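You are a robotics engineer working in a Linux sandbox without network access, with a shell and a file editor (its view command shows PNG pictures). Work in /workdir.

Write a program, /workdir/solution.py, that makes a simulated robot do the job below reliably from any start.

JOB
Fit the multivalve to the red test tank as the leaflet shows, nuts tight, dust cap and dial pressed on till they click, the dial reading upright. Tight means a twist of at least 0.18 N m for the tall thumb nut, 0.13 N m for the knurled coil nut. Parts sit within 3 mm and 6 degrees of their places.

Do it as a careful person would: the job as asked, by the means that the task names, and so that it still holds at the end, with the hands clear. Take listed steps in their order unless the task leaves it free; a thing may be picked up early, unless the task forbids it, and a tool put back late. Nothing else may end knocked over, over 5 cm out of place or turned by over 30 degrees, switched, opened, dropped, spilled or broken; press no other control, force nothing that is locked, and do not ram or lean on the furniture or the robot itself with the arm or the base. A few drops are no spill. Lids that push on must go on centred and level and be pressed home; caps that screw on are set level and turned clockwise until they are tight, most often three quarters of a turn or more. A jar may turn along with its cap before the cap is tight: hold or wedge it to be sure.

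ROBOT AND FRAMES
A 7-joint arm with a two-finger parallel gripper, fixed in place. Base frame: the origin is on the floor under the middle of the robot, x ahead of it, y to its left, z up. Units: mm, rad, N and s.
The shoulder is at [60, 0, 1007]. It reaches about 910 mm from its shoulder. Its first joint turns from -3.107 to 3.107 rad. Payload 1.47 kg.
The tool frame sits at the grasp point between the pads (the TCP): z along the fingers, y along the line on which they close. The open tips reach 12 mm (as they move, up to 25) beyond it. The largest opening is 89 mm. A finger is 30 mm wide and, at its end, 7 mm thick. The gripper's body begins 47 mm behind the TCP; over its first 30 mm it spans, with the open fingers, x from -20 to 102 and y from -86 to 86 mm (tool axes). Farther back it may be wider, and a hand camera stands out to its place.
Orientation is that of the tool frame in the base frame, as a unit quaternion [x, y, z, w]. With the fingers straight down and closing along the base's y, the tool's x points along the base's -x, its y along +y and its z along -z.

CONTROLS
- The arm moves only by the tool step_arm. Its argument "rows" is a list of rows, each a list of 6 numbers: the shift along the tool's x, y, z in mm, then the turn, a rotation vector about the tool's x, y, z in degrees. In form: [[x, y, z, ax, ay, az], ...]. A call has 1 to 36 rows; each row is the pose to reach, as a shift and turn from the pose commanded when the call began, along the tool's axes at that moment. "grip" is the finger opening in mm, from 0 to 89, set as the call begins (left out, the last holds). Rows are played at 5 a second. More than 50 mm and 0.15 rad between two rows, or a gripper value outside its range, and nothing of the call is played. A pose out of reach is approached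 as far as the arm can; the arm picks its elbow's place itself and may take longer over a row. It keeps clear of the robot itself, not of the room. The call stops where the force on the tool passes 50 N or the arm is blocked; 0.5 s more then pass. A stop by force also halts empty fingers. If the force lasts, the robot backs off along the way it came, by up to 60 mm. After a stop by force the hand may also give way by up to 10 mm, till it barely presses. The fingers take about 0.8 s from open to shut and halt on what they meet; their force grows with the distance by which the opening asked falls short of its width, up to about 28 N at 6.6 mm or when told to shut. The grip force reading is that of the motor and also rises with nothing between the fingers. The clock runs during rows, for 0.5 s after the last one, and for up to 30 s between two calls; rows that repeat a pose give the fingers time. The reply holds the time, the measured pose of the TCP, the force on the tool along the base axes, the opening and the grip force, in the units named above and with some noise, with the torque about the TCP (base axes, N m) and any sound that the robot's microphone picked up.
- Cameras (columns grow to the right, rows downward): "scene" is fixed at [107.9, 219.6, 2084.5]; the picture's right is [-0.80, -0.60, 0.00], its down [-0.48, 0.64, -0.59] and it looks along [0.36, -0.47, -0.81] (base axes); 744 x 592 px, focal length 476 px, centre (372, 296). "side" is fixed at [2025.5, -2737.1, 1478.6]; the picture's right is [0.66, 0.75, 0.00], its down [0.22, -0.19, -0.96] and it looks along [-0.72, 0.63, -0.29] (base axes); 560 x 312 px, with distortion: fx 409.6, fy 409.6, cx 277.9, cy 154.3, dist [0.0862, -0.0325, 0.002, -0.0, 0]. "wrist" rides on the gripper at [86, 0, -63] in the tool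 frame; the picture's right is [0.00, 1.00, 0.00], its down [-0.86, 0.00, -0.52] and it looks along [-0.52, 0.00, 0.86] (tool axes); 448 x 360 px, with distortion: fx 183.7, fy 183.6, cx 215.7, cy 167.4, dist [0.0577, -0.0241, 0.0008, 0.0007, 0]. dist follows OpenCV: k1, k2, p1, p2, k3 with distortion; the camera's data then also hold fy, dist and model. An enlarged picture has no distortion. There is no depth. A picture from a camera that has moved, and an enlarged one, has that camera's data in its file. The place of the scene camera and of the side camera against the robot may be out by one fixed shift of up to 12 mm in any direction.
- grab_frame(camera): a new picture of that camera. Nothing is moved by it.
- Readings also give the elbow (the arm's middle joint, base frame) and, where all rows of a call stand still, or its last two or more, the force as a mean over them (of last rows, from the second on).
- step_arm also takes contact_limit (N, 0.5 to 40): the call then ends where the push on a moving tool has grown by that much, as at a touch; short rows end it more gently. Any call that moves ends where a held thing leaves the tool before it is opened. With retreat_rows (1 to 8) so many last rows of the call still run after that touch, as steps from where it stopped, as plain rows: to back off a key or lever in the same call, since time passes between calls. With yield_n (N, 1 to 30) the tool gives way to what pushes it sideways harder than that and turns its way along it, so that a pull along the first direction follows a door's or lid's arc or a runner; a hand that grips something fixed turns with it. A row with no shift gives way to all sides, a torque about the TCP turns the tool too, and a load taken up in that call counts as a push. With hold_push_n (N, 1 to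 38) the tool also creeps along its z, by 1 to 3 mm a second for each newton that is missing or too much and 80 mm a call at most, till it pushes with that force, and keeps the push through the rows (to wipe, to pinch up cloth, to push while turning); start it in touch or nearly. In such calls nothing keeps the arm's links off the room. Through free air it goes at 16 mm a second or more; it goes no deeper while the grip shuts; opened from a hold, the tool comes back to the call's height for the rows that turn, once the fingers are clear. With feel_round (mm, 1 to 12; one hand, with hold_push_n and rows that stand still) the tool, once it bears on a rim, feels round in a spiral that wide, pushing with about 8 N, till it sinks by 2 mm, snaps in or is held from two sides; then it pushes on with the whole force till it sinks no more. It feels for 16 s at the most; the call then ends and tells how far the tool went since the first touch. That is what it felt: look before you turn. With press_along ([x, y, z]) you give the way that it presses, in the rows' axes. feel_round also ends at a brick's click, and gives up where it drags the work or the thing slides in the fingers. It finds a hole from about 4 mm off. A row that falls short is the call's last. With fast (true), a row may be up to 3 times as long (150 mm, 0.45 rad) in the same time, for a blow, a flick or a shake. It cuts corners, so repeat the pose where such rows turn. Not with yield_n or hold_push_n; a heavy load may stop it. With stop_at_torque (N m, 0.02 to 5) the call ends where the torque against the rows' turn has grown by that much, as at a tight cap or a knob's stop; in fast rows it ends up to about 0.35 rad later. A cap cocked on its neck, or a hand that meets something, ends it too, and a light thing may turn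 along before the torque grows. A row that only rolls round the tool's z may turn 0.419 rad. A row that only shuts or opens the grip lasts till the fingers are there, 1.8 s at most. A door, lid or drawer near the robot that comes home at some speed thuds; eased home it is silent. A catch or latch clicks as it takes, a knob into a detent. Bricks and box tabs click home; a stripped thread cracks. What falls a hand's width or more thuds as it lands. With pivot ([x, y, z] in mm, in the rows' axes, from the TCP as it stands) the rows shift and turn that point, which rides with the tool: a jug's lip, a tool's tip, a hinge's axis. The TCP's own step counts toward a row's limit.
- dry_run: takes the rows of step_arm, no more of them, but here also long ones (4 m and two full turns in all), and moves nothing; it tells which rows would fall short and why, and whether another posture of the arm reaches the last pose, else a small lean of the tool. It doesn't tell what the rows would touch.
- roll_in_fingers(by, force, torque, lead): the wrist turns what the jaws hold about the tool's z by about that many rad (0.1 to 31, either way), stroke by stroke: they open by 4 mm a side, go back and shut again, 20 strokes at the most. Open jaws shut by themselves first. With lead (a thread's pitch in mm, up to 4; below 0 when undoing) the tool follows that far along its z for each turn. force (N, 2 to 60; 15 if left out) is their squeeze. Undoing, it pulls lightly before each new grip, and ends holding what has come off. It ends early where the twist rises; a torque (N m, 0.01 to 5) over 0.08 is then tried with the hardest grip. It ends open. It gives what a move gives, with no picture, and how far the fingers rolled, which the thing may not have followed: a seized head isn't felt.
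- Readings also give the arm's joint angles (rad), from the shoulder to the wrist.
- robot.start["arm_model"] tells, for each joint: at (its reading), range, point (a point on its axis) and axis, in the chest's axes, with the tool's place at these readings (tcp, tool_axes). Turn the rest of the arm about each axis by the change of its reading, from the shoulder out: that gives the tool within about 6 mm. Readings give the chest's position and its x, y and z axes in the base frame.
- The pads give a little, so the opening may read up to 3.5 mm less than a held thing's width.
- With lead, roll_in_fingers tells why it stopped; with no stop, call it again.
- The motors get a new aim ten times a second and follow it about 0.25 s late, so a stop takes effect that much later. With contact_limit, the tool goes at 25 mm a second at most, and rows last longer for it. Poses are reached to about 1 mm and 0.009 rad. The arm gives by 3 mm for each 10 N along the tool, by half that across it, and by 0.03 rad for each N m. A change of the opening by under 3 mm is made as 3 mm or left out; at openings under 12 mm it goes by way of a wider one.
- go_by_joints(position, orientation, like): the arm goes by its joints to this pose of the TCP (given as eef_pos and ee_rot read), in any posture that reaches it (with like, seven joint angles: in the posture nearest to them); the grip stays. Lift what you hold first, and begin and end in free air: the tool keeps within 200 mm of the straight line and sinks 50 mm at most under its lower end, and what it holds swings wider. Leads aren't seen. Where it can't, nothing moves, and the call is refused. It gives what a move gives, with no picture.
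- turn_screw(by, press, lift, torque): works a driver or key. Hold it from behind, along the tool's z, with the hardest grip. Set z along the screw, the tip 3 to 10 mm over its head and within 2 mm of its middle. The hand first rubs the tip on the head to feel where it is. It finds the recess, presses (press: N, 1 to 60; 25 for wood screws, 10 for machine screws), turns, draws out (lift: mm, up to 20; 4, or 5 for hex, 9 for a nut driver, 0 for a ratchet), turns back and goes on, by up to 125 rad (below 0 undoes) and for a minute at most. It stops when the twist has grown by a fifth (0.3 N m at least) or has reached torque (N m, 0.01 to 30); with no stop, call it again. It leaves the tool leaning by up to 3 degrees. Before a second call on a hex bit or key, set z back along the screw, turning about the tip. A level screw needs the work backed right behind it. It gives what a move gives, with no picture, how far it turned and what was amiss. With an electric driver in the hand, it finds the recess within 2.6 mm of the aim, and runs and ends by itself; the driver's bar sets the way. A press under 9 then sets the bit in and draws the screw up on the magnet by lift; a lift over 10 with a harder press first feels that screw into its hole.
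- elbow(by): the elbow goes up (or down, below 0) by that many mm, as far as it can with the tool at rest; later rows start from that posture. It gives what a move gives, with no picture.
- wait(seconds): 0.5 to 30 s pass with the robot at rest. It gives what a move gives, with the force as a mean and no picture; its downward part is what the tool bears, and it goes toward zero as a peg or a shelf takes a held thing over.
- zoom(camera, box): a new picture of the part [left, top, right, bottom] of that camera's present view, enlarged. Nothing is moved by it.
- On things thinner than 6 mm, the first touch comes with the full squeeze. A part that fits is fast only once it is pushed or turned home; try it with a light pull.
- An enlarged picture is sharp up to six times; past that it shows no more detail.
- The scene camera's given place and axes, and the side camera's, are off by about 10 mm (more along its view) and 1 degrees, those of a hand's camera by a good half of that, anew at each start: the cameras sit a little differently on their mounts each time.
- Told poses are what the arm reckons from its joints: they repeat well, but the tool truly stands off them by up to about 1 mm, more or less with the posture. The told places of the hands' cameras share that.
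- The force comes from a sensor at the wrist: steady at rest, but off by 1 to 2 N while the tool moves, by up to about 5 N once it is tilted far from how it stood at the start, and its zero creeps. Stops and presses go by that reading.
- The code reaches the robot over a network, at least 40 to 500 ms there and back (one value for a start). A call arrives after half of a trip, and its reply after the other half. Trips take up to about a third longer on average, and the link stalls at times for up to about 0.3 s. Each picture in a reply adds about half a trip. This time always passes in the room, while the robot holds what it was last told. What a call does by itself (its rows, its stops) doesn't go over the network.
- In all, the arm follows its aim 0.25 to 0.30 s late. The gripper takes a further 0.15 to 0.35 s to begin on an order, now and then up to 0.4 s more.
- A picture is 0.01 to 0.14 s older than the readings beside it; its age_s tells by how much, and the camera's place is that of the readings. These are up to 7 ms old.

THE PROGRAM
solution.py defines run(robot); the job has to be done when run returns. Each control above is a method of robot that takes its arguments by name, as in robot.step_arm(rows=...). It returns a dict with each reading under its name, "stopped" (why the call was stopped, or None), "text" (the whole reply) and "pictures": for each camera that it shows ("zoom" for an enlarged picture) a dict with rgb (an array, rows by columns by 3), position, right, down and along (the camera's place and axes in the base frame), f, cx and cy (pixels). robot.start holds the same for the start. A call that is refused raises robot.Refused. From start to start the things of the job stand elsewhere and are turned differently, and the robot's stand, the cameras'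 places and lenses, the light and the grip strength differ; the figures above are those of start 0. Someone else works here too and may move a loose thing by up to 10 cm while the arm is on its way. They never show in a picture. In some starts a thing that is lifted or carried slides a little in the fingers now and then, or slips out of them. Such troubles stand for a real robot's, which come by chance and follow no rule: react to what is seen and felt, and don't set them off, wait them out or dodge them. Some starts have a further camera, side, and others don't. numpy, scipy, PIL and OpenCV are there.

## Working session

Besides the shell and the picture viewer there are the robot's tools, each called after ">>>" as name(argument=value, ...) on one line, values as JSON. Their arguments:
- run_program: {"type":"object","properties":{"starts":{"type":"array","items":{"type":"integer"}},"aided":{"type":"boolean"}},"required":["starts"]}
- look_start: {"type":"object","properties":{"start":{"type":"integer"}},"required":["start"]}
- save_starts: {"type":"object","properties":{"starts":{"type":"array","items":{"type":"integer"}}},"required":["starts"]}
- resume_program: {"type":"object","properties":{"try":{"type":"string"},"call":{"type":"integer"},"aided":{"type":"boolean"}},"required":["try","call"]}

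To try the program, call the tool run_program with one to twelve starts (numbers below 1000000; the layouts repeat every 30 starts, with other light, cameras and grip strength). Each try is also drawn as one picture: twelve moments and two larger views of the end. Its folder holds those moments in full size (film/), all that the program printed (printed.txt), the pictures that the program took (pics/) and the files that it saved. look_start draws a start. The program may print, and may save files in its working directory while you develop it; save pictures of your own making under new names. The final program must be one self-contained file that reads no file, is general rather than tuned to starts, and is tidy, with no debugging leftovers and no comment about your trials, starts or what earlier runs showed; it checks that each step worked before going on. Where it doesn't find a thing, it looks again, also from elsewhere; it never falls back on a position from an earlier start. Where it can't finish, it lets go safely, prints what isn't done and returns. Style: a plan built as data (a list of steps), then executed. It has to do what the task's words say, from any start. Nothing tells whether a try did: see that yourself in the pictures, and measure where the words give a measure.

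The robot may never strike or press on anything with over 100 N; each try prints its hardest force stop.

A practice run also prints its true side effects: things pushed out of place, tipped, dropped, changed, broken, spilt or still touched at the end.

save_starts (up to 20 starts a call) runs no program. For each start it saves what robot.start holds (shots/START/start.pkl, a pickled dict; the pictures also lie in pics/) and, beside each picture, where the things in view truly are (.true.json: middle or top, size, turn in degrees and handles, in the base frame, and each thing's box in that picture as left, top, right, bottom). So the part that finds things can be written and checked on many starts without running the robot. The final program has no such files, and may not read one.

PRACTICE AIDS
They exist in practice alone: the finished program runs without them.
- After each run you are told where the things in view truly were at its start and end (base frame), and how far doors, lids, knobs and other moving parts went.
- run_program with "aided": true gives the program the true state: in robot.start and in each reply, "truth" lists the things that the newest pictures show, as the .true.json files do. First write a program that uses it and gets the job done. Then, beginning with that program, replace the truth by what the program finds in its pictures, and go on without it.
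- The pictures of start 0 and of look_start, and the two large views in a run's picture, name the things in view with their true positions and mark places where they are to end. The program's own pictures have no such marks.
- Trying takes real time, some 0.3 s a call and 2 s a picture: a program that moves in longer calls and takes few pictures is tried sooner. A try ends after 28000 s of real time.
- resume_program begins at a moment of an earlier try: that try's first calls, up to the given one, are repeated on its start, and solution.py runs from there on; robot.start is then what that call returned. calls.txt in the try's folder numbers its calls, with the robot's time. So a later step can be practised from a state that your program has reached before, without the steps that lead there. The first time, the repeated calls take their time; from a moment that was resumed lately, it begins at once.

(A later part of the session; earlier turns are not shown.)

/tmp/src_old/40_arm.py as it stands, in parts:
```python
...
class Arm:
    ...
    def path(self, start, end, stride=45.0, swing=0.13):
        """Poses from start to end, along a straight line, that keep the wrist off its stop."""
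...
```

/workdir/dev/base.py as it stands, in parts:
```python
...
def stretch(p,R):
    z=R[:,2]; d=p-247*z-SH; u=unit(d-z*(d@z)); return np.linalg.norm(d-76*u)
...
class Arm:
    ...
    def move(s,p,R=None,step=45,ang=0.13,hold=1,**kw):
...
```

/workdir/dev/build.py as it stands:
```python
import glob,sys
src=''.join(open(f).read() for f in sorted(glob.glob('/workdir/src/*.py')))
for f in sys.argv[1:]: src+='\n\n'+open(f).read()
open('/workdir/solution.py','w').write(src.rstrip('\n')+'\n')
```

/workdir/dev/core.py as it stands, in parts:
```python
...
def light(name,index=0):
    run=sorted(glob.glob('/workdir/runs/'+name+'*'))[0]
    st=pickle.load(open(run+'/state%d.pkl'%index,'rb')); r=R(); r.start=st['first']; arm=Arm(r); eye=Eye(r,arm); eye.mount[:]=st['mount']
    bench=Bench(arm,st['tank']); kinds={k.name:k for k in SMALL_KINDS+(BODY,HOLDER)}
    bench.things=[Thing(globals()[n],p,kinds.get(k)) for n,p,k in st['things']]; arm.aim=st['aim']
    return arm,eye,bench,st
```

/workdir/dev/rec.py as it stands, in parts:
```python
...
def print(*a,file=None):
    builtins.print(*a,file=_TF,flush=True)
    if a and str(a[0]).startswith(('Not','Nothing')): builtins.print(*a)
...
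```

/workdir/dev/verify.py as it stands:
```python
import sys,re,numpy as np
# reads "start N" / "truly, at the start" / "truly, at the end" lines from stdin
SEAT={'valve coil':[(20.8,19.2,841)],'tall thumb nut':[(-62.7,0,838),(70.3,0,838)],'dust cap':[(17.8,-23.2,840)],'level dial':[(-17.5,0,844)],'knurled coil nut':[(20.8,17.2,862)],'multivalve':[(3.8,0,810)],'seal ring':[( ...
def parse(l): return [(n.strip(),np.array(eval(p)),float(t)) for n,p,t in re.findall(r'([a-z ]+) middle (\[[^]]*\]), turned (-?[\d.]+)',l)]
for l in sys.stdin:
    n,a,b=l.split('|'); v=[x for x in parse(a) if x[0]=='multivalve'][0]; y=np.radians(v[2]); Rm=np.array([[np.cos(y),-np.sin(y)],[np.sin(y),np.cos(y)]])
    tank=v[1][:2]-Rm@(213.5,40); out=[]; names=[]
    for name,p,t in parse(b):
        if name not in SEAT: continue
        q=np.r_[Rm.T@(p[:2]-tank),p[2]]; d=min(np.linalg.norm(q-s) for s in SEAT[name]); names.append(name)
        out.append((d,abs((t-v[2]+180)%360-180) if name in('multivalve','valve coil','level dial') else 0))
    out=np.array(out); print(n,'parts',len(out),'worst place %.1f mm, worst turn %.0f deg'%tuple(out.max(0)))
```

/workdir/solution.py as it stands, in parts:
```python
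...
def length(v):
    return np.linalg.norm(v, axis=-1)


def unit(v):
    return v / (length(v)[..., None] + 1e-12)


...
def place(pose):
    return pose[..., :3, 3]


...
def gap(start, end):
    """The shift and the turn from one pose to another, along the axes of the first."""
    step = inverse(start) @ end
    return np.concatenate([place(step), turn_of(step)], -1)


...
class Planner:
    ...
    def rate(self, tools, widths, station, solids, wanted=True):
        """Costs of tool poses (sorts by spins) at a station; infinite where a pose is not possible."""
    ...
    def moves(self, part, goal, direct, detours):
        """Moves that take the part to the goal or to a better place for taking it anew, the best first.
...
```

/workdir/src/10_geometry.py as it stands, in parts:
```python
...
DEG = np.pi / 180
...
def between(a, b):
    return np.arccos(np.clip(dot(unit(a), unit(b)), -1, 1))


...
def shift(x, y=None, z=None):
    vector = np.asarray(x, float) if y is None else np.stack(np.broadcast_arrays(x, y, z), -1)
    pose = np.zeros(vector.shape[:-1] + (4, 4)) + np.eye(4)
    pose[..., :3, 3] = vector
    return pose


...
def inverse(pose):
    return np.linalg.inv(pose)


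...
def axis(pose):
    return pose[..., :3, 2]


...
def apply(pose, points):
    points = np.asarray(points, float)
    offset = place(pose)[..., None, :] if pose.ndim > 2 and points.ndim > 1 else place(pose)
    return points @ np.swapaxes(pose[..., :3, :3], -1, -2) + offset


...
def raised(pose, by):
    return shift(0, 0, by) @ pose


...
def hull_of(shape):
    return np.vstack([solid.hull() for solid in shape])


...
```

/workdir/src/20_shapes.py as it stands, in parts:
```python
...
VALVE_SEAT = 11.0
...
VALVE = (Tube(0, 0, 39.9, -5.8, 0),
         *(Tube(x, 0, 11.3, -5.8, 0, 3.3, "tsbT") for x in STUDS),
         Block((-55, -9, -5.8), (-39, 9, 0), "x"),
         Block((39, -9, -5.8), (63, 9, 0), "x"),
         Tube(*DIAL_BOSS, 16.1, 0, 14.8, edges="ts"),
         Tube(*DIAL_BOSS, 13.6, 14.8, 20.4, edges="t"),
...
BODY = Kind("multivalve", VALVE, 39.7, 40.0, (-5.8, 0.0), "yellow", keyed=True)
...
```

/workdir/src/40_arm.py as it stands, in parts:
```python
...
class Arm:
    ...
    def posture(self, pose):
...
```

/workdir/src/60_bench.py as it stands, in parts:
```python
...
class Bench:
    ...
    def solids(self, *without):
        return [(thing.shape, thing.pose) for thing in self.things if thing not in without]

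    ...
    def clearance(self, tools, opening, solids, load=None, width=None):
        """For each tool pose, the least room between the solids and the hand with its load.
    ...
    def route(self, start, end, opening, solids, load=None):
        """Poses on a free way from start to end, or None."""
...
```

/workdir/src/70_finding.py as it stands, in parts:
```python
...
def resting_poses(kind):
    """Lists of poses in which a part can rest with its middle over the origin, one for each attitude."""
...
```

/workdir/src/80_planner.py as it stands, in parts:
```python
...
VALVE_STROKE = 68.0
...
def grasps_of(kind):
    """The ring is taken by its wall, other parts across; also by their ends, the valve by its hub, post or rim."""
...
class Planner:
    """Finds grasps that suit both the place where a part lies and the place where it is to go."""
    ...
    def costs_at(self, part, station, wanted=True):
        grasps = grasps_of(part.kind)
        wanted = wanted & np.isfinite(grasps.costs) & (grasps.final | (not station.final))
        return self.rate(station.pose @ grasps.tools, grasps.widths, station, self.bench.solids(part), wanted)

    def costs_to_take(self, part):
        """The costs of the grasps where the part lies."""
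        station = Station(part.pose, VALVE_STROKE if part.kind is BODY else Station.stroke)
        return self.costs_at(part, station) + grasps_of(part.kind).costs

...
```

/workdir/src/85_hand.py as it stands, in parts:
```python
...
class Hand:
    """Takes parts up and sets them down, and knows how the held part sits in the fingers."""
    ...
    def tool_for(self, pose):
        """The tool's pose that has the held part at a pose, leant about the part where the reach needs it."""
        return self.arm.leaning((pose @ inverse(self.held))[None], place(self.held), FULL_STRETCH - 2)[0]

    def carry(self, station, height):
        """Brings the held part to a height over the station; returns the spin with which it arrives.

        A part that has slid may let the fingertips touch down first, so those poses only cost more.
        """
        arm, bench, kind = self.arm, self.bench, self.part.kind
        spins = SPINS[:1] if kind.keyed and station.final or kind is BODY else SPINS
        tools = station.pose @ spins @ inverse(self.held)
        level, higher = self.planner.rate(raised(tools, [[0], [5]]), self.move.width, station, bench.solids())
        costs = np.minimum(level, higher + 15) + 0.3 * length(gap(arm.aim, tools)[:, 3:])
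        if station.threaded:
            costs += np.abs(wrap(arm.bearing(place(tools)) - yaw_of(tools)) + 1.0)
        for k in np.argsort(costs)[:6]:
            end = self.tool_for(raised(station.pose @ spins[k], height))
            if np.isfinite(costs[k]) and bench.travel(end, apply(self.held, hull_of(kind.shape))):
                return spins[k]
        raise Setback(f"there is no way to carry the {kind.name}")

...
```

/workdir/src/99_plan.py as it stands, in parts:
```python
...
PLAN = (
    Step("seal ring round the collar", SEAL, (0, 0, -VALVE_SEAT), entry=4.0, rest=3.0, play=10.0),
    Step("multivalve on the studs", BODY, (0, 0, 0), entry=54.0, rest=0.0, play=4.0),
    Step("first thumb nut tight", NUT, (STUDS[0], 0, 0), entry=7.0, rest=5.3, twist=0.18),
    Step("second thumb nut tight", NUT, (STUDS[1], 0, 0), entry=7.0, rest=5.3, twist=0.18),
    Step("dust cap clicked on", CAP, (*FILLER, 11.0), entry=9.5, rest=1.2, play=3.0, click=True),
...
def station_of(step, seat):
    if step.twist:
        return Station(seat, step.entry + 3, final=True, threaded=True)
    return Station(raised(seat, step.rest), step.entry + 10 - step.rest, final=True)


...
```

```bash
cd /workdir && cat > dev/t41.py <<'EOF'
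import sys,time; sys.path.insert(0,'/workdir/dev')
from core import *
arm,eye,bench,st=light('062_start210',1)
part=[t for t in bench.things if t.shape is VALVE][0]; part.kind=BODY
pl=Planner(arm,bench); goal=station_of(PLAN[1],raised(bench.tank,VALVE_SEAT)); hand=Hand(arm,eye,bench,pl)
spot=apply(bench.tank,np.array([-161,104,-70.]))
on_stem,_=np.reshape(resting_poses(BODY),(2,-1,4,4))
for pose in on_stem:
    part.pose=shift(spot)@pose
    here=pl.costs_to_take(part); there=pl.costs_at(part,goal); once=here+there
    if not np.isfinite(once.min()): continue
    g=grasps_of(BODY); i=np.unravel_index(once.argmin(),once.shape); grasp=g.tools[i]
    hand.held=inverse(grasp); start=raised(part.pose@grasp,VALVE_STROKE); end=hand.tool_for(raised(goal.pose,64))
    load=apply(hand.held,hull_of(VALVE)); solids=bench.solids(part)
    way=bench.route(start,end,79,solids,load)
    p=arm.posture(np.array([start,end]))
    print('cost %.0f'%once.min(),'lean %.0f %.0f'%(between(axis(start),-Z)/DEG,between(axis(end),-Z)/DEG),'way',way is not None,'stretch',p.stretch,'crook',p.crook,'roll',p.roll,'clear',bench.clearance(np.array([start,end]),79,solids,load))
EOF
python3 dev/t41.py
```

```text
cost 11 lean 32 30 way True stretch [636.04 495.1 ] crook [1.29 0.34] roll [0.6  0.48] clear (array([-0.81,  9.61]), array([59.29, 83.  ]))
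cost 9 lean 39 23 way True stretch [576.11 519.91] crook [0.79 0.56] roll [0.79 0.34] clear (array([13.  ,  9.61]), array([59.29, 83.  ]))
cost 11 lean 32 30 way True stretch [504.7 495.1] crook [0.37 0.34] roll [1.22 0.48] clear (array([13.  ,  9.61]), array([59.29, 83.  ]))
cost 15 lean 35 53 way True stretch [608.12 571.82] crook [1.11 0.65] roll [0.43 1.15] clear (array([13.  ,  9.61]), array([59.29, 83.  ]))
cost 14 lean 32 30 way True stretch [477.81 495.1 ] crook [0.21 0.34] roll [2.62 0.48] clear (array([13.  ,  9.61]), array([59.29, 83.  ]))
cost 18 lean 32 30 way True stretch [521.89 492.49] crook [0.52 0.34] roll [2.11 0.48] clear (array([13.  ,  9.61]), array([59.29, 83.  ]))
cost 22 lean 35 53 way True stretch [457.73 571.82] crook [0.04 0.65] roll [1.42 1.15] clear (array([11.57,  9.61]), array([59.29, 83.  ]))
cost 19 lean 35 53 way True stretch [494.54 571.82] crook [0.24 0.65] roll [0.25 1.99] clear (array([13.  ,  9.61]), array([59.29, 83.  ]))
cost 15 lean 39 22 way True stretch [553.27 638.58] crook [0.63 1.46] roll [2.3 1.1] clear (array([2.49, 9.56]), array([59.29, 82.86]))
cost 14 lean 30 45 way True stretch [544.28 633.26] crook [0.62 1.16] roll [0.34 1.98] clear (array([13.  ,  9.61]), array([59.29, 83.  ]))
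cost 10 lean 39 22 way True stretch [597.27 638.58] crook [0.96 1.46] roll [1.54 1.1 ] clear (array([13.  ,  9.56]), array([59.29, 82.86]))
cost 11 lean 39 22 way True stretch [521.29 638.58] crook [0.45 1.46] roll [1.33 1.1 ] clear (array([13.  ,  9.56]), array([59.29, 82.86]))
cost 14 lean 30 45 way True stretch [544.74 633.26] crook [0.71 1.16] roll [0.41 1.16] clear (array([13.  ,  9.61]), array([59.29, 83.  ]))
cost 15 lean 30 45 way True stretch [496.75 633.26] crook [0.37 1.16] roll [0.04 1.16] clear (array([13.  ,  9.61]), array([59.29, 83.  ]))
cost 14 lean 39 22 way True stretch [493.96 638.58] crook [0.22 1.46] roll [2.06 1.1 ] clear (array([13.  ,  9.56]), array([59.29, 82.86]))
```

```bash
cd /workdir && cat >> dev/t41.py <<'EOF'
    if abs(p.stretch[1]-638.58)<0.1:
        t=goal.pose@grasp; print('   unleant',arm.posture(np.array([t,raised(t,goal.stroke)])).stretch, bench.clearance(t[None],85,solids,width=79))
EOF
python3 dev/t41.py | grep unleant; grep -n "def shift" -A12 src/10_geometry.py; grep -n "def raised" -A5 src/10_geometry.py
```

```text
   unleant [631.38 640.72] (array([1.91]), array([71.91]))
   unleant [631.38 640.72] (array([1.91]), array([71.91]))
   unleant [631.38 640.72] (array([1.91]), array([71.91]))
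   unleant [631.38 640.72] (array([1.91]), array([71.91]))
57:def shift(x, y=None, z=None):
58-    vector = np.asarray(x, float) if y is None else np.stack(np.broadcast_arrays(x, y, z), -1)
59-    pose = np.zeros(vector.shape[:-1] + (4, 4)) + np.eye(4)
60-    pose[..., :3, 3] = vector
61-    return pose
62-
63-
64-def turn(vector, angle=None):
65-    """A turn by a rotation vector, or about a direction by an angle."""
66-    vector = np.asarray(vector if angle is None else vector * np.asarray(angle)[..., None], float)
67-    pose = shift(np.zeros_like(vector))
68-    pose[..., :3, :3] = Rotation.from_rotvec(vector.reshape(-1, 3)).as_matrix().reshape(vector.shape + (3,))
69-    return pose
107:def raised(pose, by):
108-    return shift(0, 0, by) @ pose
109-
110-
111-def swung(pose, vector, pivot):
112-    """The pose after a turn about a point, both given in the base frame."""
```

```bash
cd /workdir && python3 - <<'EOF'
p='src/85_hand.py'; s=open(p).read()
old='''        A part that has slid may let the fingertips touch down first, so those poses only cost more.
'''
new='''        A part that has slid may let the fingertips touch down first or need a little more reach,
        so those poses only cost more.
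'''
assert old in s; s=s.replace(old,new)
old='''        level, higher = self.planner.rate(raised(tools, [[0], [5]]), self.move.width, station, bench.solids())
        costs = np.minimum(level, higher + 15) + 0.3 * length(gap(arm.aim, tools)[:, 3:])
'''
new='''        leeway = shift([[0 * Z], [5 * Z], [4 * unit(arm.shoulder - place(station.pose))]])
        exact, *nearly = self.planner.rate(leeway @ tools, self.move.width, station, bench.solids())
        costs = np.minimum(exact, np.min(nearly, 0) + 15) + 0.3 * length(gap(arm.aim, tools)[:, 3:])
'''
assert old in s; s=s.replace(old,new); open(p,'w').write(s)
EOF
cat > dev/t42.py <<'EOF'
import sys,time; sys.path.insert(0,'/workdir/dev')
from core import *
arm,eye,bench,st=light('062_start210',1)
part=[t for t in bench.things if t.shape is VALVE][0]; part.kind=BODY
pl=Planner(arm,bench); goal=station_of(PLAN[1],raised(bench.tank,VALVE_SEAT)); hand=Hand(arm,eye,bench,pl)
spot=apply(bench.tank,np.array([-161,104,-70.]))
on_stem,_=np.reshape(resting_poses(BODY),(2,-1,4,4))
bench.travel=lambda end,load: bench.route(arm.aim,end,79,bench.solids(),load) is not None
for pose in on_stem:
    part.pose=shift(spot)@pose
    once=pl.costs_to_take(part)+pl.costs_at(part,goal)
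    if not np.isfinite(once.min()): continue
    m=next(pl.moves(part,goal,True,0)); bench.things.remove(part)
    hand.part,hand.move=part,m; arm.aim=raised(part.pose@m.grasp,68); out=[]
    for d in ((0,0,0),(1,0,1),(-1,0,1),(1,0,-1),(-1,0,-1)):
        hand.held=shift(d)@inverse(m.grasp)
        try: hand.carry(goal,64); out.append('ok')
        except Setback: out.append('NO')
    bench.things.append(part); print('%.0f'%once.min(),out)
EOF
python3 dev/t42.py; python3 dev/build.py && cp solution.py dev/clean_v4.py && awk 'length>120' solution.py; python3 /tmp/unused.py; wc -l solution.py
```

```text
11 ['ok', 'ok', 'ok', 'ok', 'ok']
9 ['ok', 'ok', 'ok', 'ok', 'ok']
11 ['ok', 'ok', 'ok', 'ok', 'ok']
15 ['ok', 'ok', 'ok', 'ok', 'ok']
14 ['ok', 'ok', 'ok', 'ok', 'ok']
18 ['ok', 'ok', 'ok', 'ok', 'ok']
22 ['ok', 'ok', 'ok', 'ok', 'ok']
19 ['ok', 'ok', 'ok', 'ok', 'ok']
15 ['ok', 'ok', 'ok', 'ok', 'ok']
14 ['ok', 'ok', 'ok', 'ok', 'ok']
10 ['ok', 'ok', 'ok', 'ok', 'ok']
11 ['ok', 'ok', 'ok', 'ok', 'ok']
14 ['ok', 'ok', 'ok', 'ok', 'ok']
15 ['ok', 'ok', 'ok', 'ok', 'ok']
14 ['ok', 'ok', 'ok', 'ok', 'ok']
unused def run
unused local outline {'eye'}
2573 solution.py
```

>>> run_program(starts=[336,337,338,339,340,341,342,343,344,345,346,347])

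```text
start 336: the program ran to its end; ended at 1043 s after 418 calls; force stops 0; side effects: none; picture: runs/063_start336/film.png
truly, at the start (base frame, mm): seal ring middle [708.0, -120.0, 753.0], turned -42.0 degrees; multivalve middle [873.0, -52.0, 799.0], turned -45.0 degrees; valve coil middle [442.0, 104.0, 754.0], turned -22.0 degrees; tall thumb nut middle [619.0, 209.0, 753.0], turned -180.0 degrees; tall thumb nut middle [529.0, 197.0, 753.0], turned 167.0 degrees; dust cap middle [553.0, 138.0, 748.0], turned 128.0 degrees; level dial middle [531.0, -24.0, 748.0], turned 119.0 degrees; knurled coil nut middle [464.0, 191.0, 747.0], turned -112.0 degrees
truly, at the end (base frame, mm): multivalve middle [695.0, 68.0, 810.0], turned -45.0 degrees; valve coil middle [721.0, 69.0, 841.0], turned -45.0 degrees; tall thumb nut middle [649.0, 115.0, 838.0], turned -20.0 degrees; tall thumb nut middle [742.0, 21.0, 838.0], turned -7.0 degrees; dust cap middle [689.0, 41.0, 840.0], turned 175.0 degrees; level dial middle [680.0, 82.0, 844.0], turned -44.0 degrees; knurled coil nut middle [719.0, 68.0, 862.0], turned 70.0 degrees; multivalve leaflet middle [922.0, 280.0, 873.0], turned -44.0 degrees
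Done: seal ring round the collar.
Done: multivalve on the studs.
Done: first thumb nut tight.
Setback: the thumb nut is no longer where it was seen.
Done: second thumb nut tight.
Done: dust cap clicked on.
Done: dial clicked on upright.
Done: coil on its post.
Done: coil nut tight.

start 337: the program ran to its end; ended at 1189 s after 431 calls; force stops 0; side effects: none; picture: runs/063_start337/film.png
truly, at the start (base frame, mm): seal ring middle [585.0, 370.0, 753.0], turned 0.0 degrees; multivalve middle [654.0, 530.0, 799.0], turned 0.0 degrees; tall thumb nut middle [447.0, 591.0, 753.0], turned -1.0 degrees; tall thumb nut middle [305.0, 419.0, 753.0], turned -22.0 degrees; dust cap middle [243.0, 356.0, 748.0], turned -147.0 degrees; level dial middle [300.0, 488.0, 748.0], turned 7.0 degrees; knurled coil nut middle [252.0, 458.0, 747.0], turned 91.0 degrees
truly, at the end (base frame, mm): seal ring middle [441.0, 490.0, 812.0], turned 0.0 degrees; multivalve middle [445.0, 490.0, 810.0], turned 0.0 degrees; valve coil middle [461.0, 509.0, 841.0], turned -1.0 degrees; tall thumb nut middle [378.0, 490.0, 838.0], turned 11.0 degrees; tall thumb nut middle [510.0, 490.0, 838.0], turned -22.0 degrees; dust cap middle [459.0, 467.0, 840.0], turned 153.0 degrees; level dial middle [424.0, 490.0, 844.0], turned 0.0 degrees; knurled coil nut middle [462.0, 507.0, 862.0], turned -87.0 degrees; multivalve leaflet middle [547.0, 786.0, 873.0], turned 5.0 degrees
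Setback: the thumb nut had to be pulled into the open.
Done: seal ring round the collar.
Done: multivalve on the studs.
Done: first thumb nut tight.
Done: second thumb nut tight.
Done: dust cap clicked on.
Done: dial clicked on upright.
Done: coil on its post.
Done: coil nut tight.

start 338: the program ran to its end; ended at 1062 s after 409 calls; force stops 0; side effects: none; picture: runs/063_start338/film.png
truly, at the start (base frame, mm): seal ring middle [746.0, -152.0, 753.0], turned -45.0 degrees; multivalve middle [908.0, -88.0, 799.0], turned -45.0 degrees; valve coil middle [592.0, 186.0, 754.0], turned 26.0 degrees; tall thumb nut middle [602.0, 103.0, 753.0], turned 138.0 degrees; tall thumb nut middle [679.0, -173.0, 753.0], turned 42.0 degrees; dust cap middle [586.0, -55.0, 748.0], turned 163.0 degrees; level dial middle [657.0, 233.0, 748.0], turned -78.0 degrees; knurled coil nut middle [811.0, -123.0, 747.0], turned -10.0 degrees
truly, at the end (base frame, mm): seal ring middle [728.0, 35.0, 812.0], turned -43.0 degrees; multivalve middle [731.0, 32.0, 810.0], turned -45.0 degrees; valve coil middle [756.0, 33.0, 841.0], turned -42.0 degrees; tall thumb nut middle [778.0, -14.0, 838.0], turned -77.0 degrees; tall thumb nut middle [684.0, 79.0, 838.0], turned -171.0 degrees; dust cap middle [725.0, 6.0, 840.0], turned 119.0 degrees; level dial middle [716.0, 47.0, 844.0], turned -44.0 degrees; knurled coil nut middle [755.0, 32.0, 862.0], turned -168.0 degrees; multivalve leaflet middle [974.0, 236.0, 873.0], turned -62.0 degrees
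Done: seal ring round the collar.
Setback: the arm did not get through: it fell short.
Done: multivalve on the studs.
Done: first thumb nut tight.
Done: second thumb nut tight.
Done: dust cap clicked on.
Done: dial clicked on upright.
Done: coil on its post.
Done: coil nut tight.

start 339: the program ran to its end; ended at 1579 s after 739 calls; force stops 0; side effects: none; picture: runs/063_start339/film.png
truly, at the start (base frame, mm): seal ring middle [635.0, 170.0, 753.0], turned 0.0 degrees; multivalve middle [704.0, 330.0, 799.0], turned 0.0 degrees; valve coil middle [381.0, 166.0, 754.0], turned -69.0 degrees; tall thumb nut middle [273.0, 169.0, 753.0], turned 69.0 degrees; tall thumb nut middle [496.0, 131.0, 753.0], turned -1.0 degrees; dust cap middle [600.0, 95.0, 748.0], turned 14.0 degrees; knurled coil nut middle [543.0, 159.0, 747.0], turned -156.0 degrees
truly, at the end (base frame, mm): multivalve middle [494.0, 290.0, 810.0], turned 0.0 degrees; valve coil middle [511.0, 309.0, 841.0], turned -1.0 degrees; tall thumb nut middle [560.0, 290.0, 838.0], turned -157.0 degrees; tall thumb nut middle [428.0, 290.0, 838.0], turned -21.0 degrees; dust cap middle [508.0, 267.0, 840.0], turned 60.0 degrees; level dial middle [473.0, 290.0, 844.0], turned 1.0 degrees; knurled coil nut middle [511.0, 307.0, 862.0], turned 116.0 degrees; multivalve leaflet middle [555.0, 578.0, 873.0], turned 10.0 degrees
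Done: seal ring round the collar.
Setback: the part slipped out of the fingers.
Done: multivalve on the studs.
Setback: the thumb nut is no longer where it was seen.
Done: first thumb nut tight.
Setback: the part slipped out of the fingers.
Done: second thumb nut tight.
Setback: the part slipped out of the fingers.
Setback: the dust cap does not sit right.
Setback: the dust cap is no longer where it was seen.
Done: dust cap clicked on.
Done: dial clicked on upright.
Done: coil on its post.
Done: coil nut tight.

start 340: the program ran to its end; ended at 1130 s after 407 calls; force stops 0; side effects: none; picture: runs/063_start340/film.png
truly, at the start (base frame, mm): seal ring middle [425.0, 162.0, 753.0], turned -44.0 degrees; multivalve middle [590.0, 231.0, 799.0], turned -45.0 degrees; valve coil middle [228.0, 362.0, 754.0], turned -168.0 degrees; tall thumb nut middle [250.0, 435.0, 753.0], turned 175.0 degrees; tall thumb nut middle [549.0, 410.0, 753.0], turned -56.0 degrees; dust cap middle [369.0, 213.0, 748.0], turned -80.0 degrees; level dial middle [172.0, 420.0, 748.0], turned 39.0 degrees; knurled coil nut middle [349.0, 481.0, 747.0], turned 105.0 degrees
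truly, at the end (base frame, mm): seal ring middle [410.0, 354.0, 812.0], turned -40.0 degrees; multivalve middle [413.0, 351.0, 810.0], turned -45.0 degrees; valve coil middle [439.0, 353.0, 841.0], turned -47.0 degrees; tall thumb nut middle [460.0, 304.0, 838.0], turned -97.0 degrees; tall thumb nut middle [366.0, 397.0, 838.0], turned 19.0 degrees; dust cap middle [407.0, 325.0, 840.0], turned -51.0 degrees; level dial middle [399.0, 366.0, 844.0], turned -44.0 degrees; knurled coil nut middle [437.0, 351.0, 862.0], turned -89.0 degrees; multivalve leaflet middle [622.0, 543.0, 873.0], turned -41.0 degrees
Done: seal ring round the collar.
Done: multivalve on the studs.
Done: first thumb nut tight.
Done: second thumb nut tight.
Done: dust cap clicked on.
Done: dial clicked on upright.
Done: coil on its post.
Done: coil nut tight.

start 341: the program ran to its end; ended at 1224 s after 524 calls; force stops 0; side effects: none; picture: runs/063_start341/film.png
truly, at the start (base frame, mm): seal ring middle [485.0, 420.0, 753.0], turned 0.0 degrees; multivalve middle [554.0, 580.0, 799.0], turned 0.0 degrees; valve coil middle [162.0, 675.0, 754.0], turned -133.0 degrees; tall thumb nut middle [217.0, 566.0, 753.0], turned -176.0 degrees; tall thumb nut middle [157.0, 588.0, 753.0], turned -138.0 degrees; dust cap middle [187.0, 453.0, 748.0], turned -35.0 degrees; level dial middle [488.0, 487.0, 748.0], turned 9.0 degrees; knurled coil nut middle [176.0, 383.0, 747.0], turned -118.0 degrees
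truly, at the end (base frame, mm): multivalve middle [345.0, 540.0, 810.0], turned 0.0 degrees; valve coil middle [362.0, 559.0, 841.0], turned 1.0 degrees; tall thumb nut middle [278.0, 540.0, 838.0], turned 29.0 degrees; tall thumb nut middle [410.0, 540.0, 838.0], turned 115.0 degrees; dust cap middle [359.0, 517.0, 840.0], turned 11.0 degrees; level dial middle [324.0, 540.0, 844.0], turned 1.0 degrees; knurled coil nut middle [362.0, 557.0, 862.0], turned 84.0 degrees; multivalve leaflet middle [299.0, 840.0, 873.0], turned -5.0 degrees
Done: seal ring round the collar.
Done: multivalve on the studs.
Done: first thumb nut tight.
Done: second thumb nut tight.
Done: dust cap clicked on.
Done: dial clicked on upright.
Setback: the part slipped out of the fingers.
Setback: the part slipped out of the fingers.
Done: coil on its post.
Done: coil nut tight.

start 342: the program ran to its end; ended at 1039 s after 423 calls; force stops 0; side effects: none; picture: runs/063_start342/film.png
truly, at the start (base frame, mm): seal ring middle [605.0, -81.0, 753.0], turned -45.0 degrees; multivalve middle [767.0, -17.0, 799.0], turned -45.0 degrees; valve coil middle [389.0, 86.0, 754.0], turned -93.0 degrees; tall thumb nut middle [433.0, 37.0, 753.0], turned 177.0 degrees; tall thumb nut middle [369.0, 247.0, 753.0], turned -162.0 degrees; dust cap middle [512.0, 203.0, 748.0], turned -15.0 degrees; level dial middle [391.0, 177.0, 748.0], turned -161.0 degrees; knurled coil nut middle [479.0, 7.0, 747.0], turned -60.0 degrees
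truly, at the end (base frame, mm): multivalve middle [590.0, 103.0, 810.0], turned -45.0 degrees; valve coil middle [615.0, 104.0, 841.0], turned -45.0 degrees; tall thumb nut middle [543.0, 150.0, 838.0], turned -22.0 degrees; tall thumb nut middle [636.0, 57.0, 838.0], turned 159.0 degrees; dust cap middle [584.0, 77.0, 840.0], turned -45.0 degrees; level dial middle [575.0, 118.0, 844.0], turned -45.0 degrees; knurled coil nut middle [614.0, 103.0, 862.0], turned 161.0 degrees; multivalve leaflet middle [777.0, 283.0, 873.0], turned -59.0 degrees
Done: seal ring round the collar.
Done: multivalve on the studs.
Done: first thumb nut tight.
Setback: the thumb nut is no longer where it was seen.
Done: second thumb nut tight.
Done: dust cap clicked on.
Done: dial clicked on upright.
Done: coil on its post.
Done: coil nut tight.

start 343: the program ran to its end; ended at 983 s after 385 calls; force stops 0; side effects: none; picture: runs/063_start343/film.png
truly, at the start (base frame, mm): seal ring middle [640.0, -46.0, 753.0], turned -45.0 degrees; multivalve middle [802.0, 19.0, 799.0], turned -45.0 degrees; valve coil middle [553.0, 218.0, 754.0], turned 55.0 degrees; tall thumb nut middle [418.0, 196.0, 753.0], turned 112.0 degrees; tall thumb nut middle [641.0, 278.0, 753.0], turned -116.0 degrees; dust cap middle [526.0, 336.0, 748.0], turned -143.0 degrees; level dial middle [476.0, 151.0, 748.0], turned 30.0 degrees; knurled coil nut middle [526.0, 17.0, 747.0], turned 109.0 degrees
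truly, at the end (base frame, mm): seal ring middle [623.0, 141.0, 812.0], turned -45.0 degrees; multivalve middle [626.0, 139.0, 810.0], turned -45.0 degrees; valve coil middle [651.0, 141.0, 841.0], turned -45.0 degrees; tall thumb nut middle [672.0, 92.0, 838.0], turned -107.0 degrees; tall thumb nut middle [578.0, 185.0, 838.0], turned 24.0 degrees; dust cap middle [619.0, 113.0, 840.0], turned -157.0 degrees; level dial middle [611.0, 154.0, 844.0], turned -43.0 degrees; knurled coil nut middle [650.0, 139.0, 862.0], turned -22.0 degrees; multivalve leaflet middle [811.0, 356.0, 873.0], turned -39.0 degrees
Done: seal ring round the collar.
Done: multivalve on the studs.
Done: first thumb nut tight.
Done: second thumb nut tight.
Done: dust cap clicked on.
Done: dial clicked on upright.
Done: coil on its post.
Done: coil nut tight.

start 344: the program ran to its end; ended at 1103 s after 456 calls; force stops 0; side effects: none; picture: runs/063_start344/film.png
truly, at the start (base frame, mm): seal ring middle [370.0, 265.0, 753.0], turned -90.0 degrees; multivalve middle [530.0, 196.0, 799.0], turned -90.0 degrees; valve coil middle [444.0, 546.0, 754.0], turned -167.0 degrees; tall thumb nut middle [538.0, 549.0, 753.0], turned 148.0 degrees; tall thumb nut middle [361.0, 404.0, 753.0], turned -97.0 degrees; dust cap middle [541.0, 298.0, 748.0], turned 85.0 degrees; level dial middle [632.0, 360.0, 748.0], turned -173.0 degrees; knurled coil nut middle [402.0, 643.0, 747.0], turned -4.0 degrees
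truly, at the end (base frame, mm): seal ring middle [491.0, 410.0, 812.0], turned -91.0 degrees; multivalve middle [490.0, 406.0, 810.0], turned -90.0 degrees; valve coil middle [509.0, 390.0, 841.0], turned -89.0 degrees; tall thumb nut middle [490.0, 340.0, 838.0], turned 7.0 degrees; tall thumb nut middle [490.0, 472.0, 838.0], turned 50.0 degrees; dust cap middle [467.0, 392.0, 840.0], turned 80.0 degrees; level dial middle [490.0, 427.0, 844.0], turned -88.0 degrees; knurled coil nut middle [507.0, 389.0, 862.0], turned 172.0 degrees; multivalve leaflet middle [788.0, 393.0, 873.0], turned -89.0 degrees
Done: seal ring round the collar.
Done: multivalve on the studs.
Done: first thumb nut tight.
Done: second thumb nut tight.
Setback: the dust cap is no longer where it was seen.
Done: dust cap clicked on.
Done: dial clicked on upright.
Done: coil on its post.
Done: coil nut tight.

start 345: the program ran to its end; ended at 1029 s after 424 calls; force stops 0; side effects: none; picture: runs/063_start345/film.png
truly, at the start (base frame, mm): seal ring middle [713.0, -193.0, 753.0], turned -48.0 degrees; multivalve middle [873.0, -123.0, 799.0], turned -45.0 degrees; valve coil middle [611.0, 155.0, 754.0], turned -82.0 degrees; tall thumb nut middle [468.0, -12.0, 753.0], turned 169.0 degrees; tall thumb nut middle [542.0, -46.0, 753.0], turned 91.0 degrees; dust cap middle [520.0, 162.0, 748.0], turned -29.0 degrees; level dial middle [529.0, 70.0, 748.0], turned -63.0 degrees; knurled coil nut middle [434.0, 39.0, 747.0], turned -144.0 degrees
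truly, at the end (base frame, mm): seal ring middle [693.0, -1.0, 812.0], turned -50.0 degrees; multivalve middle [696.0, -3.0, 810.0], turned -45.0 degrees; valve coil middle [721.0, -2.0, 841.0], turned -45.0 degrees; tall thumb nut middle [742.0, -49.0, 838.0], turned -56.0 degrees; tall thumb nut middle [649.0, 44.0, 838.0], turned -152.0 degrees; dust cap middle [689.0, -29.0, 840.0], turned -30.0 degrees; level dial middle [681.0, 12.0, 844.0], turned -44.0 degrees; knurled coil nut middle [720.0, -3.0, 862.0], turned 52.0 degrees; multivalve leaflet middle [852.0, 192.0, 873.0], turned -60.0 degrees
Done: seal ring round the collar.
Done: multivalve on the studs.
Done: first thumb nut tight.
Setback: the part slipped out of the fingers.
Done: second thumb nut tight.
Done: dust cap clicked on.
Setback: the dial is no longer where it was seen.
Done: dial clicked on upright.
Done: coil on its post.
Done: coil nut tight.

start 346: the program ran to its end; ended at 1037 s after 380 calls; force stops 0; side effects: none; picture: runs/063_start346/film.png
truly, at the start (base frame, mm): seal ring middle [640.0, -117.0, 753.0], turned -45.0 degrees; multivalve middle [802.0, -52.0, 799.0], turned -45.0 degrees; valve coil middle [548.0, -41.0, 754.0], turned -3.0 degrees; tall thumb nut middle [569.0, 230.0, 753.0], turned -90.0 degrees; tall thumb nut middle [482.0, 29.0, 753.0], turned 121.0 degrees; dust cap middle [466.0, -30.0, 748.0], turned 23.0 degrees; level dial middle [430.0, 126.0, 748.0], turned 36.0 degrees; knurled coil nut middle [394.0, 55.0, 747.0], turned -137.0 degrees
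truly, at the end (base frame, mm): multivalve middle [625.0, 68.0, 810.0], turned -45.0 degrees; valve coil middle [650.0, 69.0, 841.0], turned -45.0 degrees; tall thumb nut middle [672.0, 21.0, 838.0], turned -65.0 degrees; tall thumb nut middle [578.0, 115.0, 838.0], turned -23.0 degrees; dust cap middle [619.0, 42.0, 840.0], turned -6.0 degrees; level dial middle [610.0, 83.0, 844.0], turned -45.0 degrees; knurled coil nut middle [649.0, 68.0, 862.0], turned 78.0 degrees; multivalve leaflet middle [867.0, 138.0, 873.0], turned -46.0 degrees
Done: seal ring round the collar.
Done: multivalve on the studs.
Done: first thumb nut tight.
Done: second thumb nut tight.
Done: dust cap clicked on.
Done: dial clicked on upright.
Done: coil on its post.
Done: coil nut tight.

start 347: the program ran to its end; ended at 1117 s after 473 calls; force stops 0; side effects: none; picture: runs/063_start347/film.png
truly, at the start (base frame, mm): seal ring middle [674.0, -11.0, 753.0], turned -50.0 degrees; multivalve middle [837.0, 54.0, 799.0], turned -45.0 degrees; valve coil middle [479.0, 258.0, 754.0], turned 155.0 degrees; tall thumb nut middle [568.0, 282.0, 753.0], turned 170.0 degrees; tall thumb nut middle [400.0, 201.0, 753.0], turned 20.0 degrees; dust cap middle [589.0, 51.0, 748.0], turned -36.0 degrees; level dial middle [528.0, 74.0, 748.0], turned 52.0 degrees; knurled coil nut middle [676.0, 329.0, 747.0], turned 25.0 degrees
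truly, at the end (base frame, mm): seal ring middle [657.0, 176.0, 812.0], turned -47.0 degrees; multivalve middle [661.0, 174.0, 810.0], turned -45.0 degrees; valve coil middle [686.0, 176.0, 841.0], turned -46.0 degrees; tall thumb nut middle [614.0, 221.0, 838.0], turned 10.0 degrees; tall thumb nut middle [707.0, 127.0, 838.0], turned 109.0 degrees; dust cap middle [655.0, 148.0, 840.0], turned 10.0 degrees; level dial middle [646.0, 189.0, 844.0], turned -44.0 degrees; knurled coil nut middle [685.0, 174.0, 862.0], turned -146.0 degrees; multivalve leaflet middle [853.0, 417.0, 873.0], turned -56.0 degrees
Done: seal ring round the collar.
Done: multivalve on the studs.
Done: first thumb nut tight.
Setback: the thumb nut is no longer where it was seen.
Setback: the part slipped out of the fingers.
Setback: the thumb nut is no longer where it was seen.
Done: second thumb nut tight.
Done: dust cap clicked on.
Done: dial clicked on upright.
Done: coil on its post.
Done: coil nut tight.
```

```bash
cd /workdir && python3 dev/verify.py <<'EOF'
336|multivalve middle [873.0, -52.0, 799.0], turned -45.0|multivalve middle [695.0, 68.0, 810.0], turned -45.0 degrees; valve coil middle [721.0, 69.0, 841.0], turned -45.0 degrees; tall thumb nut middle [649.0, 115.0, 838.0], turned -20.0 degrees; tall thumb nut middle [742.0, 21.0, 838.0], turned -7.0 degrees; dust cap middle [689.0, 41.0, 840.0], turned 175.0 degrees; level dial middle [680.0, 82.0, 844.0], turned -44.0 degrees; knurled coil nut middle [719.0, 68.0, 862.0], turned 70.0 degrees
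337|multivalve middle [654.0, 530.0, 799.0], turned 0.0|seal ring middle [441.0, 490.0, 812.0], turned 0.0 degrees; multivalve middle [445.0, 490.0, 810.0], turned 0.0 degrees; valve coil middle [461.0, 509.0, 841.0], turned -1.0 degrees; tall thumb nut middle [378.0, 490.0, 838.0], turned 11.0 degrees; tall thumb nut middle [510.0, 490.0, 838.0], turned -22.0 degrees; dust cap middle [459.0, 467.0, 840.0], turned 153.0 degrees; level dial middle [424.0, 490.0, 844.0], turned 0.0 degrees; knurled coil nut middle [462.0, 507.0, 862.0], turned -87.0 degrees
338|multivalve middle [908.0, -88.0, 799.0], turned -45.0|seal ring middle [728.0, 35.0, 812.0], turned -43.0 degrees; multivalve middle [731.0, 32.0, 810.0], turned -45.0 degrees; valve coil middle [756.0, 33.0, 841.0], turned -42.0 degrees; tall thumb nut middle [778.0, -14.0, 838.0], turned -77.0 degrees; tall thumb nut middle [684.0, 79.0, 838.0], turned -171.0 degrees; dust cap middle [725.0, 6.0, 840.0], turned 119.0 degrees; level dial middle [716.0, 47.0, 844.0], turned -44.0 degrees; knurled coil nut middle [755.0, 32.0, 862.0], turned -168.0 degrees
339|multivalve middle [704.0, 330.0, 799.0], turned 0.0|multivalve middle [494.0, 290.0, 810.0], turned 0.0 degrees; valve coil middle [511.0, 309.0, 841.0], turned -1.0 degrees; tall thumb nut middle [560.0, 290.0, 838.0], turned -157.0 degrees; tall thumb nut middle [428.0, 290.0, 838.0], turned -21.0 degrees; dust cap middle [508.0, 267.0, 840.0], turned 60.0 degrees; level dial middle [473.0, 290.0, 844.0], turned 1.0 degrees; knurled coil nut middle [511.0, 307.0, 862.0], turned 116.0 degrees
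340|multivalve middle [590.0, 231.0, 799.0], turned -45.0|seal ring middle [410.0, 354.0, 812.0], turned -40.0 degrees; multivalve middle [413.0, 351.0, 810.0], turned -45.0 degrees; valve coil middle [439.0, 353.0, 841.0], turned -47.0 degrees; tall thumb nut middle [460.0, 304.0, 838.0], turned -97.0 degrees; tall thumb nut middle [366.0, 397.0, 838.0], turned 19.0 degrees; dust cap middle [407.0, 325.0, 840.0], turned -51.0 degrees; level dial middle [399.0, 366.0, 844.0], turned -44.0 degrees; knurled coil nut middle [437.0, 351.0, 862.0], turned -89.0 degrees
341|multivalve middle [554.0, 580.0, 799.0], turned 0.0|multivalve middle [345.0, 540.0, 810.0], turned 0.0 degrees; valve coil middle [362.0, 559.0, 841.0], turned 1.0 degrees; tall thumb nut middle [278.0, 540.0, 838.0], turned 29.0 degrees; tall thumb nut middle [410.0, 540.0, 838.0], turned 115.0 degrees; dust cap middle [359.0, 517.0, 840.0], turned 11.0 degrees; level dial middle [324.0, 540.0, 844.0], turned 1.0 degrees; knurled coil nut middle [362.0, 557.0, 862.0], turned 84.0 degrees
342|multivalve middle [767.0, -17.0, 799.0], turned -45.0|multivalve middle [590.0, 103.0, 810.0], turned -45.0 degrees; valve coil middle [615.0, 104.0, 841.0], turned -45.0 degrees; tall thumb nut middle [543.0, 150.0, 838.0], turned -22.0 degrees; tall thumb nut middle [636.0, 57.0, 838.0], turned 159.0 degrees; dust cap middle [584.0, 77.0, 840.0], turned -45.0 degrees; level dial middle [575.0, 118.0, 844.0], turned -45.0 degrees; knurled coil nut middle [614.0, 103.0, 862.0], turned 161.0 degrees
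343|multivalve middle [802.0, 19.0, 799.0], turned -45.0|seal ring middle [623.0, 141.0, 812.0], turned -45.0 degrees; multivalve middle [626.0, 139.0, 810.0], turned -45.0 degrees; valve coil middle [651.0, 141.0, 841.0], turned -45.0 degrees; tall thumb nut middle [672.0, 92.0, 838.0], turned -107.0 degrees; tall thumb nut middle [578.0, 185.0, 838.0], turned 24.0 degrees; dust cap middle [619.0, 113.0, 840.0], turned -157.0 degrees; level dial middle [611.0, 154.0, 844.0], turned -43.0 degrees; knurled coil nut middle [650.0, 139.0, 862.0], turned -22.0 degrees
344|multivalve middle [530.0, 196.0, 799.0], turned -90.0|seal ring middle [491.0, 410.0, 812.0], turned -91.0 degrees; multivalve middle [490.0, 406.0, 810.0], turned -90.0 degrees; valve coil middle [509.0, 390.0, 841.0], turned -89.0 degrees; tall thumb nut middle [490.0, 340.0, 838.0], turned 7.0 degrees; tall thumb nut middle [490.0, 472.0, 838.0], turned 50.0 degrees; dust cap middle [467.0, 392.0, 840.0], turned 80.0 degrees; level dial middle [490.0, 427.0, 844.0], turned -88.0 degrees; knurled coil nut middle [507.0, 389.0, 862.0], turned 172.0 degrees
345|multivalve middle [873.0, -123.0, 799.0], turned -45.0|seal ring middle [693.0, -1.0, 812.0], turned -50.0 degrees; multivalve middle [696.0, -3.0, 810.0], turned -45.0 degrees; valve coil middle [721.0, -2.0, 841.0], turned -45.0 degrees; tall thumb nut middle [742.0, -49.0, 838.0], turned -56.0 degrees; tall thumb nut middle [649.0, 44.0, 838.0], turned -152.0 degrees; dust cap middle [689.0, -29.0, 840.0], turned -30.0 degrees; level dial middle [681.0, 12.0, 844.0], turned -44.0 degrees; knurled coil nut middle [720.0, -3.0, 862.0], turned 52.0 degrees
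346|multivalve middle [802.0, -52.0, 799.0], turned -45.0|multivalve middle [625.0, 68.0, 810.0], turned -45.0 degrees; valve coil middle [650.0, 69.0, 841.0], turned -45.0 degrees; tall thumb nut middle [672.0, 21.0, 838.0], turned -65.0 degrees; tall thumb nut middle [578.0, 115.0, 838.0], turned -23.0 degrees; dust cap middle [619.0, 42.0, 840.0], turned -6.0 degrees; level dial middle [610.0, 83.0, 844.0], turned -45.0 degrees; knurled coil nut middle [649.0, 68.0, 862.0], turned 78.0 degrees
347|multivalve middle [837.0, 54.0, 799.0], turned -45.0|seal ring middle [657.0, 176.0, 812.0], turned -47.0 degrees; multivalve middle [661.0, 174.0, 810.0], turned -45.0 degrees; valve coil middle [686.0, 176.0, 841.0], turned -46.0 degrees; tall thumb nut middle [614.0, 221.0, 838.0], turned 10.0 degrees; tall thumb nut middle [707.0, 127.0, 838.0], turned 109.0 degrees; dust cap middle [655.0, 148.0, 840.0], turned 10.0 degrees; level dial middle [646.0, 189.0, 844.0], turned -44.0 degrees; knurled coil nut middle [685.0, 174.0, 862.0], turned -146.0 degrees
EOF
cmp solution.py dev/clean_v4.py && echo same; grep -nE "open\(|pickle|truth|imwrite|\.save|^import|^from|print\(" solution.py; head -30 solution.py
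```

```text
336 parts 7 worst place 1.7 mm, worst turn 1 deg
337 parts 8 worst place 1.0 mm, worst turn 1 deg
338 parts 8 worst place 1.2 mm, worst turn 3 deg
339 parts 7 worst place 0.8 mm, worst turn 1 deg
340 parts 8 worst place 1.1 mm, worst turn 2 deg
341 parts 7 worst place 1.0 mm, worst turn 1 deg
342 parts 7 worst place 1.8 mm, worst turn 0 deg
343 parts 8 worst place 1.1 mm, worst turn 2 deg
344 parts 8 worst place 1.3 mm, worst turn 2 deg
345 parts 8 worst place 1.8 mm, worst turn 1 deg
346 parts 7 worst place 1.2 mm, worst turn 0 deg
347 parts 8 worst place 1.1 mm, worst turn 1 deg
same
6:from contextlib import suppress
7:from dataclasses import dataclass
8:from functools import lru_cache, reduce
9:from itertools import islice
11:import cv2
12:import numpy as np
13:from scipy import ndimage
14:from scipy.spatial import cKDTree
15:from scipy.spatial.transform import Rotation
2536:                print(f"Done: {step.name}.")
2539:                print(f"Setback: {setback}.")
2550:                    print(f"Not done: the {step.kind.name} no longer sits right.")
2565:        print(f"Nothing is done: {setback}.")
2569:            print("Not done:", ", ".join(step.name for step in PLAN[index:]))
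"""Fits the multivalve to the red test tank in the order of the leaflet.

The wrist camera is calibrated on the tank, and every part is located by fitting the
edges of its shape to enlarged pictures. Lengths are in mm, poses are 4 x 4 matrices.
"""
from contextlib import suppress
from dataclasses import dataclass
from functools import lru_cache, reduce
from itertools import islice

import cv2
import numpy as np
from scipy import ndimage
from scipy.spatial import cKDTree
from scipy.spatial.transform import Rotation

X, Y, Z = np.eye(3)
DEG = np.pi / 180


# ---------------------------------------------------------------- poses
# Most of these helpers also take stacks of vectors and poses.

def length(v):
    return np.linalg.norm(v, axis=-1)


def unit(v):
    return v / (length(v)[..., None] + 1e-12)
```

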